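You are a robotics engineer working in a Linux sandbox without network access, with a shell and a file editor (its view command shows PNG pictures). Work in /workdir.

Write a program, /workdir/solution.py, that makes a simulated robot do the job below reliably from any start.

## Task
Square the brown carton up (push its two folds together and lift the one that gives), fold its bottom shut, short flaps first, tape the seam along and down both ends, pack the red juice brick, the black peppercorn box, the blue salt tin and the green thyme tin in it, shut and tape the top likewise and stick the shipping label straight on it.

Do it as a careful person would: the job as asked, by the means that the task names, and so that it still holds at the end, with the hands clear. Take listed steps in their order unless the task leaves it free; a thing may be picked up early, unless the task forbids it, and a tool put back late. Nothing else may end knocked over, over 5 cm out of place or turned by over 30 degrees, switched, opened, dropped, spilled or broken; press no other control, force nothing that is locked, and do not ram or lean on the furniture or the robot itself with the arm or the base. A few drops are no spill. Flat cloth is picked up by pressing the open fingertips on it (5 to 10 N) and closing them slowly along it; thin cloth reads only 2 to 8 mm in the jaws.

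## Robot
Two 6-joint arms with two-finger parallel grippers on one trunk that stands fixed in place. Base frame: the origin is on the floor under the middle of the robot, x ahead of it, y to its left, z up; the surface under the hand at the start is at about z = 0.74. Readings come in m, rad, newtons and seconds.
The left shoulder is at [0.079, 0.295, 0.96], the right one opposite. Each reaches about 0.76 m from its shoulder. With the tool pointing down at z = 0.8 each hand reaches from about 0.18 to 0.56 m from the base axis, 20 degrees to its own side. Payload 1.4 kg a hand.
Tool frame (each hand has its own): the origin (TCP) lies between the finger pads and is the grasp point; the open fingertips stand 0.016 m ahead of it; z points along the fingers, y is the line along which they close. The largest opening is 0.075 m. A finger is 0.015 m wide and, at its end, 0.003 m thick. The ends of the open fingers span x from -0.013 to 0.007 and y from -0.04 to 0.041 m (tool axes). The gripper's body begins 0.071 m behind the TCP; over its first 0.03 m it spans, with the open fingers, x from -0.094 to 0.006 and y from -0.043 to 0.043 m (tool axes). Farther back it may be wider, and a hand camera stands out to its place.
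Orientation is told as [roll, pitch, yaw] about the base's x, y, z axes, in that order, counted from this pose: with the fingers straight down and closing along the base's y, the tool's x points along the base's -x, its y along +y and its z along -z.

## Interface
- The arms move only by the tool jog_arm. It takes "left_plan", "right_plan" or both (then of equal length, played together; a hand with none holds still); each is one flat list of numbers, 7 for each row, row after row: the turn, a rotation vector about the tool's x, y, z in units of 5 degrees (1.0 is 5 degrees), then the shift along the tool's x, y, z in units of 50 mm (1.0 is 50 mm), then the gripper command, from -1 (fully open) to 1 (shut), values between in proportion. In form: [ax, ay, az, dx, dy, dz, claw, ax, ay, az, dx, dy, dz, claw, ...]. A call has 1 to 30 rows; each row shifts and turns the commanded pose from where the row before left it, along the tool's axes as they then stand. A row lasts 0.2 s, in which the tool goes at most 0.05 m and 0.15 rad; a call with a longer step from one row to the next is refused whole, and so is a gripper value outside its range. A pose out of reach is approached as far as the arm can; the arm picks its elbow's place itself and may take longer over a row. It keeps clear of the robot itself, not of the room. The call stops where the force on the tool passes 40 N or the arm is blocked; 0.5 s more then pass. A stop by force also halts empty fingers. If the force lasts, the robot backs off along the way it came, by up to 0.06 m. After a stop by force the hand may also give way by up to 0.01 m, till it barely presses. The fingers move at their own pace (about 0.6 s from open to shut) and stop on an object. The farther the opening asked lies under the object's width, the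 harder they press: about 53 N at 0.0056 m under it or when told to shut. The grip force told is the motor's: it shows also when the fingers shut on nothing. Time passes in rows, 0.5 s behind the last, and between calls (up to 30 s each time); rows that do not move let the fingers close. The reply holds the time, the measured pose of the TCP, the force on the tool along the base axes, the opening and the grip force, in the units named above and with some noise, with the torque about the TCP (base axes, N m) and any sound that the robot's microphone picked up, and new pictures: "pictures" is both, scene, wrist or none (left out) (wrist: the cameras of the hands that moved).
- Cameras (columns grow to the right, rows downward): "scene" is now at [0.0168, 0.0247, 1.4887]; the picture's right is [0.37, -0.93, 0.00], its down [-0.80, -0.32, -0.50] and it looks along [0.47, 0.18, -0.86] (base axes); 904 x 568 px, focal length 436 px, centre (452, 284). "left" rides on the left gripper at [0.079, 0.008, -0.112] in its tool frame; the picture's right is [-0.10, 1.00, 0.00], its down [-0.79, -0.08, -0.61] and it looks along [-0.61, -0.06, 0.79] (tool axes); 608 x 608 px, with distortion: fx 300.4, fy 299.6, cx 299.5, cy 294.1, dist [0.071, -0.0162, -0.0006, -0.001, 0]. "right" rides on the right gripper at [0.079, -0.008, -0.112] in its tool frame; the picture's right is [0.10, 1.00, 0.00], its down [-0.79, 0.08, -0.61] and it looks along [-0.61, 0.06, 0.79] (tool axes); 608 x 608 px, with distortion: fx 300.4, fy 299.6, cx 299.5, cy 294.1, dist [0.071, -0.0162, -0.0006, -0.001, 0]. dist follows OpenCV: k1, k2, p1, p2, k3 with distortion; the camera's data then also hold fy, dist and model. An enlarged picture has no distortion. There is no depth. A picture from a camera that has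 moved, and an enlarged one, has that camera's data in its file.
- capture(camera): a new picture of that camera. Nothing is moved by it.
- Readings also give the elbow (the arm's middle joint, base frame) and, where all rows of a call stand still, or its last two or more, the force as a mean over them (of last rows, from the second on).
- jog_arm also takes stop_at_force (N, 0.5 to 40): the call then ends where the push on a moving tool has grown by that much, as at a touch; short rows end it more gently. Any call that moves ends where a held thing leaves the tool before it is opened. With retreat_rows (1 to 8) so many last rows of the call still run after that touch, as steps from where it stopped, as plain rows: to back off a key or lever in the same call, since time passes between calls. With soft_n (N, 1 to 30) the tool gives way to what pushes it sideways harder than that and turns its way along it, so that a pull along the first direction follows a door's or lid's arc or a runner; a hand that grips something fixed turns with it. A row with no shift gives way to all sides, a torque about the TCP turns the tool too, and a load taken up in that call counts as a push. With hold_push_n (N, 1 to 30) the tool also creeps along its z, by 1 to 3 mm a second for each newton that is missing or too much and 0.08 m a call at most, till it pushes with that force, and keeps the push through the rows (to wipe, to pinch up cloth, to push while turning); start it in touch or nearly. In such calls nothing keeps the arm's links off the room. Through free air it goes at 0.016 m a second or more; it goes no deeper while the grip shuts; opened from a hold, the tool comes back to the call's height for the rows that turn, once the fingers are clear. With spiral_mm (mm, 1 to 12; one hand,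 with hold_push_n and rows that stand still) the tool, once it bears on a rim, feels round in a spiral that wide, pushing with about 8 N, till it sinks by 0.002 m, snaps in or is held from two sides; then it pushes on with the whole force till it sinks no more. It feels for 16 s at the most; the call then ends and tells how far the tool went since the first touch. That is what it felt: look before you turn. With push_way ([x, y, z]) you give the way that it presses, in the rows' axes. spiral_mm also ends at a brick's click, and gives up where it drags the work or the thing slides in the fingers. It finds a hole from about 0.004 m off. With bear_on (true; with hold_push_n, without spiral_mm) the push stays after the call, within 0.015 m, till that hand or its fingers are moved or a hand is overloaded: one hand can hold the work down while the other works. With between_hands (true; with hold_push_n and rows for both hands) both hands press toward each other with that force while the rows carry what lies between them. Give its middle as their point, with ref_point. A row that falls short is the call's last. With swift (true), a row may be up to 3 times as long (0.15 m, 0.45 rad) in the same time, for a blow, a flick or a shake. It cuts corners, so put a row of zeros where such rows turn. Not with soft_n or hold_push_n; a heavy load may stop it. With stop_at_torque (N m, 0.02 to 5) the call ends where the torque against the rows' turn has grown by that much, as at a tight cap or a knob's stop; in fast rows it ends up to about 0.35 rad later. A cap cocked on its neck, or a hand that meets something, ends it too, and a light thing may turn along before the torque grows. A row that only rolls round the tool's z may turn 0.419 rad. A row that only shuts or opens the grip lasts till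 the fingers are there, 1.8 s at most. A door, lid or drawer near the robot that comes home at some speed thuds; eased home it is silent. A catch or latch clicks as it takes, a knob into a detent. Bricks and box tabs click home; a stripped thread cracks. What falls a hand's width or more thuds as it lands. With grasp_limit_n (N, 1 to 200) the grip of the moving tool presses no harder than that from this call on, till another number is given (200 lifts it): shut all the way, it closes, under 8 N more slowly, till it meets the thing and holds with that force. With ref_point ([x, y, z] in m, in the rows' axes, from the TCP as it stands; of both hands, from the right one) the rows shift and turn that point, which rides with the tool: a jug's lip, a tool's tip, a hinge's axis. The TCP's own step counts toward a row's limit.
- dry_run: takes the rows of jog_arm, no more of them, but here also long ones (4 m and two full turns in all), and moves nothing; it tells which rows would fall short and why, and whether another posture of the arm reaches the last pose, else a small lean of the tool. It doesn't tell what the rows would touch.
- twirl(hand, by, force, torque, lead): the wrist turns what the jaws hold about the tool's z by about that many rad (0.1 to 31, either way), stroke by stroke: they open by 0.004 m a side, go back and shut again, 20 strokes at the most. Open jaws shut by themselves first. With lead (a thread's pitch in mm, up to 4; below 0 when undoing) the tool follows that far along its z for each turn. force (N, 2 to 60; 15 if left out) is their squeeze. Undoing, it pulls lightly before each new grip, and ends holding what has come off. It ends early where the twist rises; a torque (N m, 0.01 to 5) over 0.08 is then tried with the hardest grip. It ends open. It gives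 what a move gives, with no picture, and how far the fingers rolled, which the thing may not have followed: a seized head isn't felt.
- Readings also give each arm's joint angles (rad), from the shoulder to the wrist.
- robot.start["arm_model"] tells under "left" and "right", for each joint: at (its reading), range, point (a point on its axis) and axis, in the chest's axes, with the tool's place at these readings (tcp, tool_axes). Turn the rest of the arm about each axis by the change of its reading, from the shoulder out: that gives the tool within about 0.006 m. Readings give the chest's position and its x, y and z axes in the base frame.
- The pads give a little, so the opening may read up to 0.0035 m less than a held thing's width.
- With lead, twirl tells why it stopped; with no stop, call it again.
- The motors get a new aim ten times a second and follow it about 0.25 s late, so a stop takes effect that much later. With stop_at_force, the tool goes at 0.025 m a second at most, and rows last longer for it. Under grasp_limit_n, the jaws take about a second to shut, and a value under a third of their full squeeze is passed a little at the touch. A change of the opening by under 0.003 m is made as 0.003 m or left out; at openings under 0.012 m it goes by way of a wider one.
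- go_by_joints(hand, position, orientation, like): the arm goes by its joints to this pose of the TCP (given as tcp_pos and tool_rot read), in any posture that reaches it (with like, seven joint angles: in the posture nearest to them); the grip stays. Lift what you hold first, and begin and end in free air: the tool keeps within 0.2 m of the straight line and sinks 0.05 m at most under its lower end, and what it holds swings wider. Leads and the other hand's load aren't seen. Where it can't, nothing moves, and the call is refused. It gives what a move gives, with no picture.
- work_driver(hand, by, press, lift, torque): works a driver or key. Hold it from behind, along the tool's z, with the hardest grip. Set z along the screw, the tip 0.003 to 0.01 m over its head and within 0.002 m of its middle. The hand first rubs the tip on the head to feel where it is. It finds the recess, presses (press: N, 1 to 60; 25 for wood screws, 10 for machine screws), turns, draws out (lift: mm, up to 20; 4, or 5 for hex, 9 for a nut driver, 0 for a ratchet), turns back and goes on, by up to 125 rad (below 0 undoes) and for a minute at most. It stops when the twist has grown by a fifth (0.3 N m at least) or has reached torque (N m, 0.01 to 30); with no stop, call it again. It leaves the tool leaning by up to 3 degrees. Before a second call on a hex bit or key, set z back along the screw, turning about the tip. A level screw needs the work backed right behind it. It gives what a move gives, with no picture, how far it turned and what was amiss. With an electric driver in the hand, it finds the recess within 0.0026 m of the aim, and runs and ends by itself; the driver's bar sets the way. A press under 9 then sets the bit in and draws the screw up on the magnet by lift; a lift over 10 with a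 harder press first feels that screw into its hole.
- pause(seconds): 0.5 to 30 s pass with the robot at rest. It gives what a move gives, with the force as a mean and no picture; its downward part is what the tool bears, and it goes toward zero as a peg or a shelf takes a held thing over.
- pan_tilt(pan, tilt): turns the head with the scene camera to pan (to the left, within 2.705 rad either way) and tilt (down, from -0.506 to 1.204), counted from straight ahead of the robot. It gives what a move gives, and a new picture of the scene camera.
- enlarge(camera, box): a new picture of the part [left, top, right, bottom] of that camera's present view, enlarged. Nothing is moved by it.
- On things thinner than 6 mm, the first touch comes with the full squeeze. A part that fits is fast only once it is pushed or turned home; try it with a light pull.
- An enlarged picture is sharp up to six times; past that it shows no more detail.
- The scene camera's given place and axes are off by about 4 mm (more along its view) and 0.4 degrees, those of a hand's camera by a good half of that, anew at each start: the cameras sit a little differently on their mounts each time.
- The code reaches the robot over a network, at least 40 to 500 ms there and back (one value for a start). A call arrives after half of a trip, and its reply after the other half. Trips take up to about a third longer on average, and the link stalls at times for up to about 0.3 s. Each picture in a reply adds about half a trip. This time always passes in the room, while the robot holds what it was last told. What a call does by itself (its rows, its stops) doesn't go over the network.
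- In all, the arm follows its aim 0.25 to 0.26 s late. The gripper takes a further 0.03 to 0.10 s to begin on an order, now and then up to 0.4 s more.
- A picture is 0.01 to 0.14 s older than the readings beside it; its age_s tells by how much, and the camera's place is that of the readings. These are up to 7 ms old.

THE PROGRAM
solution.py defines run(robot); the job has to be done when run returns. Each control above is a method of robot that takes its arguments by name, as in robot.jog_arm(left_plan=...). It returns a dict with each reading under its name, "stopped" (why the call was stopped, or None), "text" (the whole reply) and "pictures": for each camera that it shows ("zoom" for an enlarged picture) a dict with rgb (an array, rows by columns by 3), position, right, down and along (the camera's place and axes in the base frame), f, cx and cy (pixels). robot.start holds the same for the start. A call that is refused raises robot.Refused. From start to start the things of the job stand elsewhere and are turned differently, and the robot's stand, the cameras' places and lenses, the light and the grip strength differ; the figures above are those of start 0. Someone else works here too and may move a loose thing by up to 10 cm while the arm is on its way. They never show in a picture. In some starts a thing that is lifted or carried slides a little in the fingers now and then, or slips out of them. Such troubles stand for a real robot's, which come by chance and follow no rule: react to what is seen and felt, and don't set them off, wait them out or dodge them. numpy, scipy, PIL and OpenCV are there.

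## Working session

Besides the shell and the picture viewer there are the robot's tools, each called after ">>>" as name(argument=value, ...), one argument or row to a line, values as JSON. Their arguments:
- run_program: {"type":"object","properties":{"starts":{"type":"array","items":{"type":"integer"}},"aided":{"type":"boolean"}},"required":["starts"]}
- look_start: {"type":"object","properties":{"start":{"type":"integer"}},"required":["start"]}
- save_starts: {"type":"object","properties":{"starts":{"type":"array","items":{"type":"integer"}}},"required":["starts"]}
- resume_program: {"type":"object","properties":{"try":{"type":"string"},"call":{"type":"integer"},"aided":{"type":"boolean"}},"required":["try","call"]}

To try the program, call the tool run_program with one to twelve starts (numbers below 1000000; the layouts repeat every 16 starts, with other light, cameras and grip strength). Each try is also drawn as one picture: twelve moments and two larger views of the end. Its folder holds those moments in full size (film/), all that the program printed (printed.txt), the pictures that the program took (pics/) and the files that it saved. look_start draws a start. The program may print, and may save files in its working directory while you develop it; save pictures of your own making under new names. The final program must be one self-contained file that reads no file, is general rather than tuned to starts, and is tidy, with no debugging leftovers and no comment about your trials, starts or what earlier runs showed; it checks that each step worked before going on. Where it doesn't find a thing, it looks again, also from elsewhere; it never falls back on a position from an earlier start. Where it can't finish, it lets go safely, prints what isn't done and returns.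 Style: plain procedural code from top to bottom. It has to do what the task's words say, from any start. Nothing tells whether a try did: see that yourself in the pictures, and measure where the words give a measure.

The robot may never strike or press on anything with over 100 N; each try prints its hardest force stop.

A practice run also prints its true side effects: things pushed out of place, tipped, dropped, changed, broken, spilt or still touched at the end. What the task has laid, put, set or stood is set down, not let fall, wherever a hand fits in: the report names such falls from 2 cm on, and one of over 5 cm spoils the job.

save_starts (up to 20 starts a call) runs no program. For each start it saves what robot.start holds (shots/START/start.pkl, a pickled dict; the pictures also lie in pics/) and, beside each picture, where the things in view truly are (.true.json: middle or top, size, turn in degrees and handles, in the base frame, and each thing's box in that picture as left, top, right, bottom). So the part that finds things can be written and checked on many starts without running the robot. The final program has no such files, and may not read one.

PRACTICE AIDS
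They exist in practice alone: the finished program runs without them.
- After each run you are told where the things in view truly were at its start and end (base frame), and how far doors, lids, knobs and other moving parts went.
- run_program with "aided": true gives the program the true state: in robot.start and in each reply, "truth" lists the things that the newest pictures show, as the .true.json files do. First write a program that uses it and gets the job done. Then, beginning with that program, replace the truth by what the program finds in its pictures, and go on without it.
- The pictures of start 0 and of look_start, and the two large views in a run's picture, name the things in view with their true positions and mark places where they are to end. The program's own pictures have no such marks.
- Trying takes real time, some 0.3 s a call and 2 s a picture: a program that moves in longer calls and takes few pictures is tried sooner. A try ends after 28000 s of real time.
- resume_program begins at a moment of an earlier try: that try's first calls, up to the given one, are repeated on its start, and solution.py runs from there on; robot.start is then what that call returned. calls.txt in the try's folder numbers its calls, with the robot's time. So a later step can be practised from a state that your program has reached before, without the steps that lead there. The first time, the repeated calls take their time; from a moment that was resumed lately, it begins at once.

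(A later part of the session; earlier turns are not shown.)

```bash
cd /workdir && ls && cat lib2.py
```

```text
b.sh
body.py
cal.pkl
dev.py
dv.py
fit_063.png
fit_072.png
fit_123.png
fit_150.png
fit_172.png
gun0.py
job1.py
kin.py
l.sh
last.sh
lib0.py
lib1.py
lib2.py
log.txt
m.sh
marks.pkl
mk.py
mock.py
mont.py
pics
runs
see1.py
shots
solution.py
start0
t1.py
t2.py
t3.py
t4.py
t5.py
t6.py
tab.py
v
x1.py
x2.py
x3.py
x4.py
x5.py
x6.py
x7.py
x8.py
import numpy as np, cv2, itertools, pickle
from scipy.spatial.transform import Rotation
np.set_printoptions(suppress=True, precision=4, linewidth=200)
HANDS = ('left', 'right')
OTHER = {'left': 'right', 'right': 'left'}
TABLE = 0.74
D = np.pi / 180
S = {}
class Failed(Exception): pass
def V(*a): return np.array(a, float)
X, Y, Z = np.eye(3)
DOWN = np.diag([-1., 1., -1.])
def norm(v): return np.linalg.norm(v, axis=-1)
def unit(v): return np.asarray(v, float) / norm(v)[..., None]
def expm(w): return cv2.Rodrigues(np.asarray(w, float))[0]
def logm(R): return Rotation.from_matrix(R).as_rotvec()
def rx(a): return expm(X * a)
def ry(a): return expm(Y * a)
def rz(a): return expm(Z * a)
def wrap(a): return (a + np.pi) % (2 * np.pi) - np.pi
def heading(v): return np.arctan2(v[1], v[0])
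def level(a): return V(np.cos(a), np.sin(a), 0)
def axes(z, x):
    z = unit(z); x = unit(np.asarray(x, float) - np.dot(x, z) * z)
    return np.column_stack([x, np.cross(z, x), z])
def frame(R, p):
    T = np.eye(4); T[:3, :3] = R; T[:3, 3] = p
    return T
def inv(T): return frame(T[:3, :3].T, -T[:3, :3].T @ T[:3, 3])
def at(T, *p): return np.asarray(p[0] if len(p) == 1 else p, float) @ T[:3, :3].T + T[:3, 3]
def shifted(T, d): return frame(T[:3, :3], T[:3, 3] + d)
def between(a, b, t): return frame(a[:3, :3] @ expm(logm(a[:3, :3].T @ b[:3, :3]) * t), a[:3, 3] + (b[:3, 3] - a[:3, 3]) * t)
# ---- the arms; a pose is the frame of the fingertips
BASE = {'left': V(0.06, 0.3, 0.96), 'right': V(0.06, -0.3, 0.96)}
UPPER, FORE, FORE_BEND, LINK = 0.264, np.hypot(0.245, 0.06), np.arctan2(0.06, 0.245), 0.074
TCP = V(0, 0, -0.016)
WRIST = V(-0.044, 0, -0.1823)
LOW = V(-2.58, -1.535, 0.035, -1.535, -1.535, -2.059)
HIGH = V(2.58, 2.059, 3.054, 1.535, 1.535, 2.059)
STIFF = V(80, 80, 80, 10, 10, 10)
SAG = 0.12
S['fix'] = {h: np.zeros(24) for h in HANDS}
def dot(a, b): return np.sum(a * b, -1)
def ideal_joints(hand, T):
    T = np.asarray(T); x, z = T[..., :3, 0], T[..., :3, 2]
    w = T[..., :3, 3] + T[..., :3, :3] @ WRIST - BASE[hand]
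    turn = np.arctan2(w[..., 1], w[..., 0])
    out = np.stack([np.cos(turn), np.sin(turn), 0 * turn], -1)
    swing = np.arcsin(np.clip(dot(z, np.cross(Z, out)), -1, 1))
    dip = np.arctan2(-z[..., 2], dot(z, out))
    r, h = dot(w, out) - 0.02 - LINK * np.cos(dip), w[..., 2] + LINK * np.sin(dip)
    d = np.hypot(r, h)
    bend = np.arccos(np.clip((d * d - UPPER ** 2 - FORE ** 2) / (2 * UPPER * FORE), -1, 1))
    shoulder = np.arctan2(r, h) - np.arctan2(FORE * np.sin(bend), UPPER + FORE * np.cos(bend))
    x0 = -np.sin(dip)[..., None] * out - np.cos(dip)[..., None] * Z
    q = np.stack([turn, shoulder, bend + FORE_BEND, wrap(dip + np.pi / 2 - shoulder - bend - FORE_BEND), swing, np.arctan2(dot(np.cross(x0, x), z), dot(x0, x))], -1)
    return q, d
def ideal_links(hand, q):
    q = np.asarray(q, float)[..., None]; c, s = np.cos, np.sin
    out = c(q[..., 0, :]) * X + s(q[..., 0, :]) * Y
    lean = lambda a: s(a) * out + c(a) * Z
    a = q[..., 1, :] + q[..., 2, :]; b = a + q[..., 3, :]
    shoulder = BASE[hand] + 0.02 * out
    elbow = shoulder + UPPER * lean(q[..., 1, :])
    f = elbow + FORE * lean(a - FORE_BEND); w = f + LINK * lean(b)
    z = lean(b) * c(q[..., 4, :]) + np.cross(Z, out) * s(q[..., 4, :]); x0 = lean(b + np.pi / 2)
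    x = x0 * c(q[..., 5, :]) + np.cross(z, x0) * s(q[..., 5, :])
    T = np.zeros(q.shape[:-2] + (4, 4)); T[..., 3, 3] = 1
    T[..., :3, :3] = np.stack([x, np.cross(z, x), z], -1); T[..., :3, 3] = w - T[..., :3, :3] @ WRIST
    balls = [shoulder + (elbow - shoulder) * t for t in (0.5, 0.75, 1)] + [f - t * lean(a) for t in (0.22, 0.16, 0.11, 0.055, 0)] + [w - 0.062 * x0, (w + f) / 2 - 0.03 * x0]
    return T, np.stack(balls, -2)
ARM_RADII = V(0.04, 0.04, 0.048, 0.048, 0.042, 0.038, 0.036, 0.04, 0.042, 0.03)
def nudge(x): return frame(expm(x[:3]), x[3:])
def slack(q, fix):
    """How far the joints truly stand from their readings: a fixed part and the sag under the arm's weight."""
    a = q[..., 1] + q[..., 2]; b = a + q[..., 3]
    wrist = 1.1 * np.sin(b); elbow = wrist + 4.4 * np.sin(a - FORE_BEND)
    load = np.stack([0 * a, elbow + 7.8 * np.sin(q[..., 1]), elbow, wrist, 0.43 * np.cos(b) * np.sin(q[..., 4]), 0 * a], -1)
    return fix[:6] + (SAG + fix[6:12]) * load / STIFF
def seat(hand, fix): return shifted(nudge(fix[12:18]), BASE[hand] - expm(fix[12:15]) @ BASE[hand])
def links(hand, q, fix=None):
    """True poses for joint readings, and the middles of the balls that cover the arm."""
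    fix = S['fix'][hand] if fix is None else fix; q = np.asarray(q, float)
    T, arm = ideal_links(hand, q + slack(q, fix)); B = seat(hand, fix)
    return B @ T, at(B, arm)
def fk(hand, q): return links(hand, q)[0]
def ik(hand, T):
    """Joint readings for true poses, and how far (rad) they keep from the arm's limits."""
    q, d = ideal_joints(hand, inv(seat(hand, S['fix'][hand])) @ np.asarray(T)); q = q - slack(q - slack(q, S['fix'][hand]), S['fix'][hand])
    return q, np.minimum(np.minimum(q - LOW, HIGH - q).min(-1), (UPPER + FORE - d) * 10)
FINGER = np.array([(0.002, 0.001, -0.003, 0.003), (-0.008, 0.001, -0.003, 0.003), (0.001, 0.002, -0.016, 0.004), (-0.014, 0.002, -0.016, 0.004), (0, 0.003, -0.031, 0.005), (-0.022, 0.003, -0.031, 0.005),
                   (-0.002, 0.007, -0.051, 0.008), (-0.02, 0.007, -0.051, 0.008), (-0.038, 0.007, -0.051, 0.008), (-0.006, 0.014, -0.076, 0.014), (-0.04, 0.014, -0.076, 0.014), (-0.078, 0.012, -0.079, 0.013)])
PALM = np.array([(-0.044, 0, -0.182, 0.033), (-0.044, 0, -0.146, 0.031), (0.085, 0, -0.138, 0.025), (0.055, 0, -0.143, 0.013), (0.033, 0, -0.145, 0.012), (0.01, 0, -0.147, 0.012)]
                + [(x, y, -0.103, 0.017) for x in (-0.078, -0.044, -0.01) for y in (-0.028, 0, 0.028)])
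def hand_balls(width, held=None):
    one = FINGER + V(0, width / 2, 0, 0)
    return np.vstack([np.stack([one, one * V(1, -1, 1, 1)], 1).reshape(-1, 4), PALM] + ([] if held is None else [held]))
def balls(hand, q, width=None):
    T, arm = links(hand, q)
    b = hand_balls(S['width'][hand] if width is None else width, S['held'][hand])
    return np.concatenate([b[:, :3] @ np.swapaxes(T[..., :3, :3], -1, -2) + T[..., None, :3, 3], arm], -2), np.r_[b[:, 3], ARM_RADII]
def box(T, *size): return T, V(*size) / 2
def box_gap(b, P):
    d = np.abs((P - b[0][:3, 3]) @ b[0][:3, :3]) - b[1]
    return norm(np.maximum(d, 0)) + np.minimum(d.max(-1), 0)
def gap(hand, q, width=None, touch=(), skip=(), tips=16, other=None):
    """The least room (m) round the arm. The fingertips may touch the things in touch; those in skip don't count."""
    P, r = balls(hand, q, width); least = np.full(P.shape[:-2], 1.0)
    for name, boxes in S['things'].items():
        if name in skip: continue
        k = tips if name in touch else 0
        for b in boxes: least = np.minimum(least, (box_gap(b, P[..., k:, :]) - r[k:]).min(-1))
    if 'arm' not in skip:
        O, o = balls(OTHER[hand], joints(OTHER[hand]) if other is None else other)
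        d2 = dot(P, P)[..., :, None] + dot(O, O)[..., None, :] - 2 * P @ np.swapaxes(O, -1, -2)
        least = np.minimum(least, (np.sqrt(np.maximum(d2, 0)) - r[:, None] - o).min((-1, -2)) - 0.012)
    n = len(r) - len(ARM_RADII)
    own = norm(P[..., :n, None, :] - np.concatenate([P[..., n:n + 3, :], np.broadcast_to(BASE[hand], P[..., :1, :].shape)], -2)[..., None, :, :]) - r[:n, None] - 0.05
    return np.minimum(least, own.min((-1, -2)))
def jacobian(hand, q, point=V(0, 0, 0)):
    T = fk(hand, q + 1e-4 * np.vstack([np.zeros(6), np.eye(6)]))
    p = T[:, :3, 3] + T[:, :3, :3] @ point
    return np.hstack([p[1:] - p[0], logm(T[1:, :3, :3] @ T[0, :3, :3].T)]).T / 1e-4
def give(hand, q, force, point=V(0, 0, 0)):
    """How far the soft joints yield while the hand pushes with this force."""
    return jacobian(hand, q, point)[:3].T @ force / STIFF
def felt(hand, point=V(0, 0, 0)):
    q = joints(hand)
    return np.linalg.lstsq(jacobian(hand, q, point)[:3].T / STIFF[:, None], S['aim'][hand] - q, rcond=None)[0]
# ---- calls
LOG = []
def P(*a):
    if not LOG: LOG.append(open('log.txt', 'w'))
    print(*a, file=LOG[0], flush=True)
def reading(hand):
    r = S['last']; R = Rotation.from_euler('xyz', r[hand + '_tool_rot']).as_matrix() @ DOWN
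    return frame(R, r[hand + '_tcp_pos'] - R @ TCP)
def pose(hand): return fk(hand, joints(hand))
def tip(hand): return pose(hand)[:3, 3]
def joints(hand): return ideal_joints(hand, reading(hand))[0]
def opening(hand): return S['last'][hand + '_opening']
def begin(robot):
    S.update(robot=robot, last=robot.start, n=0, held={h: None for h in HANDS}, rng=np.random.default_rng(0))
    S['aim'] = {h: joints(h) for h in HANDS}
    S['width'] = {h: min(opening(h), 0.075) for h in HANDS}
    S['things'] = {'table': [box(frame(np.eye(3), (0.5, 0, TABLE - 0.1)), 3, 3, 0.2)], 'plate': [box(frame(np.eye(3), (0, 0, 0.87)), 0.314, 0.82, 0.05)],
                   'mast': [box(frame(np.eye(3), (-0.04, 0, 1.25)), 0.08, 0.08, 0.7)]}
def call(name, **kw):
    r = getattr(S['robot'], name)(**kw); S['n'] += 1
    if 'left_tcp_pos' in r: S['last'] = r
    truth()
    return r
def play(ways, speed=0.24, widths=None, rest=0, **kw):
    """Send the arms' aims through lists of joint angles of equal length."""
    S['width'].update(widths or {})
    ways = {h: np.vstack([S['aim'][h], np.clip(w, LOW + V(0, 0, 0.4, 0, 0, 0) + 0.02, HIGH - 0.02)]) for h, w in ways.items()}
    n = len(next(iter(ways.values()))); fine = np.linspace(0, n - 1, 8 * n - 7)
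    along = lambda w, t: np.stack([np.interp(t, np.arange(n), c) for c in w.T], -1)
    cost = np.full(len(fine) - 1, 1e-6)
    for h, w in ways.items():
        Q = along(w, fine); T = fk(h, Q)
        turn = norm(logm(np.swapaxes(T[:-1, :3, :3], 1, 2) @ T[1:, :3, :3]))
        cost = np.max([cost, norm(np.diff(T[:, :3, 3] + T[:, :3, :3] @ TCP, axis=0)) / 0.2 / speed, turn / min(0.14, speed * 1.2), np.abs(np.diff(Q, axis=0)).max(1) / 0.2], 0)
    total = np.r_[0, np.cumsum(cost)]
    times = np.r_[np.interp(np.linspace(0, total[-1], int(np.ceil(total[-1] * 1.03)) + 1), total, fine), [n - 1] * rest]
    ways = {h: along(w, times) for h, w in ways.items()}
    for i in range(0, len(times) - 1, 30):
        plans = {}
        for h, w in ways.items():
            T = ideal_links(h, w[i:i + 31])[0] @ frame(np.eye(3), TCP); step = np.linalg.inv(T[:-1]) @ T[1:]
            claw = np.full(len(step), np.clip(1 - S['width'][h] / 0.0375, -1, 1))
            plans[h + '_plan'] = np.column_stack([logm(step[:, :3, :3]) / (5 * D), step[:, :3, 3] / 0.05, claw]).ravel().tolist()
        r = call('jog_arm', **plans, **kw)
        for h, w in ways.items(): S['aim'][h] = w[i:i + 31][-1]
        extra = [l for l in r['text'].split('\n') if not l.startswith(('t:', 'left_', 'right_', 'chest', 'head', 'stops so far', 'left joints', 'right joints'))]
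        P('#%d t=%.1f' % (S['n'], r['t']), ' | '.join('%s p=%s F=%s o=%.4f' % (h[0], tip(h), np.round(felt(h), 1), opening(h)) for h in ways), *extra)
        if r['stopped'] or 'out of reach' in r['text']:
            P('!!', r['stopped'])
            for h in ways: S['aim'][h] = joints(h)
            raise Failed(r['stopped'] or 'out of reach')
    return r
def line(hand, poses, start=None, step=0.012):
    """Joint angles along straight lines through the poses."""
    way, a = [], fk(hand, S['aim'][hand]) if start is None else start
    for b in poses:
        n = int(max(norm(b[:3, 3] - a[:3, 3]) / step, norm(logm(a[:3, :3].T @ b[:3, :3])) / 0.08)) + 1
        way += [between(a, b, (k + 1) / n) for k in range(n)]; a = b
    q, m = ik(hand, way)
    if m.min() < 0: P('UNREACHABLE', hand, q[m.argmin()], m.min())
    return q
def go(hand, *poses, speed=0.1, width=None, **kw):
    return play({hand: line(hand, poses)}, speed, None if width is None else {hand: width}, **kw)
def jaws(hand, width, **kw): return play({hand: [S['aim'][hand]]}, widths={hand: width}, **kw)
def bear(hand, T, force=0 * Z, point=0 * Z):
    """The aims with which the hand stands at these poses while it pushes with these forces."""
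    q = ik(hand, np.reshape(T, (-1, 4, 4)))[0]
    return [a + give(hand, a, f, point) for a, f in zip(q, np.broadcast_to(force, (len(q), 3)))]
def push(hand, T, force, speed=0.06, point=0 * Z, **kw): return play({hand: bear(hand, T, force, point)}, speed, **kw)
def servo(hand, T, times=2, speed=0.06, limit=15):
    """Go to a pose, making up for what the joints lag, with no more than this force."""
    goal = ik(hand, T)[0]; off = S['aim'][hand] - joints(hand)
    for i in range(times):
        if i: off = S['aim'][hand] - goal + 0.9 * (goal - joints(hand))
        force = norm(np.linalg.lstsq(jacobian(hand, goal)[:3].T / STIFF[:, None], off, rcond=None)[0])
        play({hand: [goal + off * min(1, limit / (force + 1e-9))]}, speed)
def route(hand, a, b, room=0.025, **kw):
    """A free way through joint space from a to b; near its ends it may be as tight as they are."""
    ends = gap(hand, np.array([a, b]), **kw); rng = S['rng']
    def free(u, v):
        Q = np.linspace(u, v, int(np.abs(u - v).max() / 0.04) + 2)
        need = np.minimum(room, np.minimum(ends[0] - 0.002 + 0.05 * norm(Q - a), ends[1] - 0.002 + 0.05 * norm(Q - b)))
        return (gap(hand, Q, **kw) >= need).all()
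    if free(a, b): return [b]
    trees = [[(a, None)], [(b, None)]]
    def trace(node): return [] if node is None else trace(node[1]) + [node[0]]
    for k in range(3000):
        one, two = trees[k % 2], trees[1 - k % 2]
        goal = np.clip(a + (b - a) * rng.random() + rng.normal(size=6) * rng.choice([0.2, 0.5, 1.0]) + V(0, -0.2, 0, 0, 0, 0), LOW + V(0.1, 0.8, 0.7, 0.1, 0.3, 0.1), HIGH - V(0.1, 0.1, 0.3, 0.1, 0.3, 0.1))
        near = min(one, key=lambda n: norm(n[0] - goal)); q = near[0] + (goal - near[0]) * min(1, 0.5 / norm(goal - near[0]))
        if not free(near[0], q): continue
        one.append((q, near)); meet = min(two, key=lambda n: norm(n[0] - q))
        if free(q, meet[0]):
            way = trace(one[-1]) + trace(meet)[::-1]; way = way[::-1] if k % 2 else way
            for _ in range(30):
                way = [p for u, v in zip(way, way[1:]) for p in ([u, (u + v) / 2] if len(way) < 6 else [u])] + [b]
                i, j = sorted(rng.choice(len(way), 2, replace=False))
                if j > i + 1 and free(way[i], way[j]): way = way[:i + 1] + way[j:]
            return way[1:]
    raise Failed('no free way for the %s hand' % hand)
def travel(hand, goal, width=None, speed=0.24, **kw):
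    q = ik(hand, goal)[0] if np.ndim(goal) == 2 else goal
    wide = max(S['width'][hand], width or 0)
    return play({hand: route(hand, S['aim'][hand], q, width=wide, **kw)}, speed, None if width is None else {hand: width})
def merit(hand, poses, **kw):
    q, m = ik(hand, np.array(poses))
    jump = np.abs(np.diff(q, axis=0)).max() if len(q) > 1 else 0
    if m.min() < 0 or jump > 1.5: return min(m.min(), -0.01) - 1
    return min(m.min() * 0.1, gap(hand, q, **kw).min())
def choose(hand, make, *ranges, cost=lambda *a: 0, enough=0.02, **kw):
    """The settings for which the poses that make gives have the most room and reach."""
    best = max((min(merit(hand, make(*a), **kw), enough) - cost(*a), a) for a in itertools.product(*ranges))
    P('  chose', hand, best[1], round(merit(hand, make(*best[1]), **kw), 4))
    return best[1]
def aim_axes(lean, toward, camera):
    """Fingers tilted by lean from straight down toward a heading, with the camera on the side of another heading."""
    return expm(level(toward - np.pi / 2) * lean) @ rz(camera + np.pi) @ DOWN
PARK = V(0, -0.35, 1.5, 1.25, 0, 0)
def project(pic, Pt):
    Pt = np.asarray(Pt, float) - pic['position']
    z = Pt @ pic['along']; x = Pt @ pic['right'] / z; y = Pt @ pic['down'] / z
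    if 'dist' in pic:
        k1, k2, p1, p2, k3 = pic['dist']; r2 = x * x + y * y; g = 1 + k1 * r2 + k2 * r2 * r2
        x, y = x * g + 2 * p1 * x * y + p2 * (r2 + 2 * x * x), y * g + p1 * (r2 + 2 * y * y) + 2 * p2 * x * y
    return np.stack([pic['cx'] + pic['f'] * x, pic['cy'] + pic.get('fy', pic['f']) * y], -1)
# ---- practice only
TR = {}
def truth():
    T = {t['name'].replace('brown carton ', ''): t for t in S['last'].get('truth', [])}; TR.update(T)
    return T
def show(tag=''):
    T = truth(); c = T.get('brown carton')
    P('   T', tag, (c['centre'], c['yaw'], c['tilt']) if c else None, ' '.join('%s:%.0f' % (''.join(w[0] for w in n.split()), t['now']) for n, t in sorted(T.items()) if abs(t.get('now', 0)) > 2 and n not in ('back wall',)))
def snap(tag=''):
    r = call('capture', camera='scene'); show(tag); return r
def zoom(camera, point, half=100):
    r = call('capture', camera=camera); u = project(r['pictures'][camera], point); h, w = r['pictures'][camera]['rgb'].shape[:2]
    u = np.clip(u, half, (w - half, h - half))
    return call('enlarge', camera=camera, box=[int(u[0] - half), int(u[1] - half), int(u[0] + half), int(u[1] + half)])
def true_frame(name): return frame(rz(TR[name]['yaw'] * D), TR[name]['centre'])
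def true_things():
    truth()
    for n, t in TR.items():
        if 'size' in t and 'centre' in t and n not in ('brown carton', 'shipping label'): S['things'][n] = [box(true_frame(n), *t['size'])]
    if 'red tape gun' in TR:
        G = true_frame('red tape gun')
        S['things']['red tape gun'] = [box(G @ frame(np.eye(3), c), *s) for c, s in (((0.0345, 0.0075, 0), (0.11, 0.11, 0.058)), ((0.12, -0.03, 0), (0.07, 0.065, 0.058)), ((-0.09, -0.017, 0), (0.13, 0.024, 0.034)))]
MARKS = {}
def mark(name):
    MARKS[name] = pickle.dumps(({k: v for k, v in S.items() if k not in ('robot', 'last')}, TR)); P('MARK', name, S['n'])
    pickle.dump(MARKS, open('marks.pkl', 'wb'))
def restore():
    import base64, zlib
    if 'STATE' not in globals(): return None
    s, t = pickle.loads(zlib.decompress(base64.b64decode(STATE[1]))); S.update(s); TR.update(t)
    return STATE[0]
```

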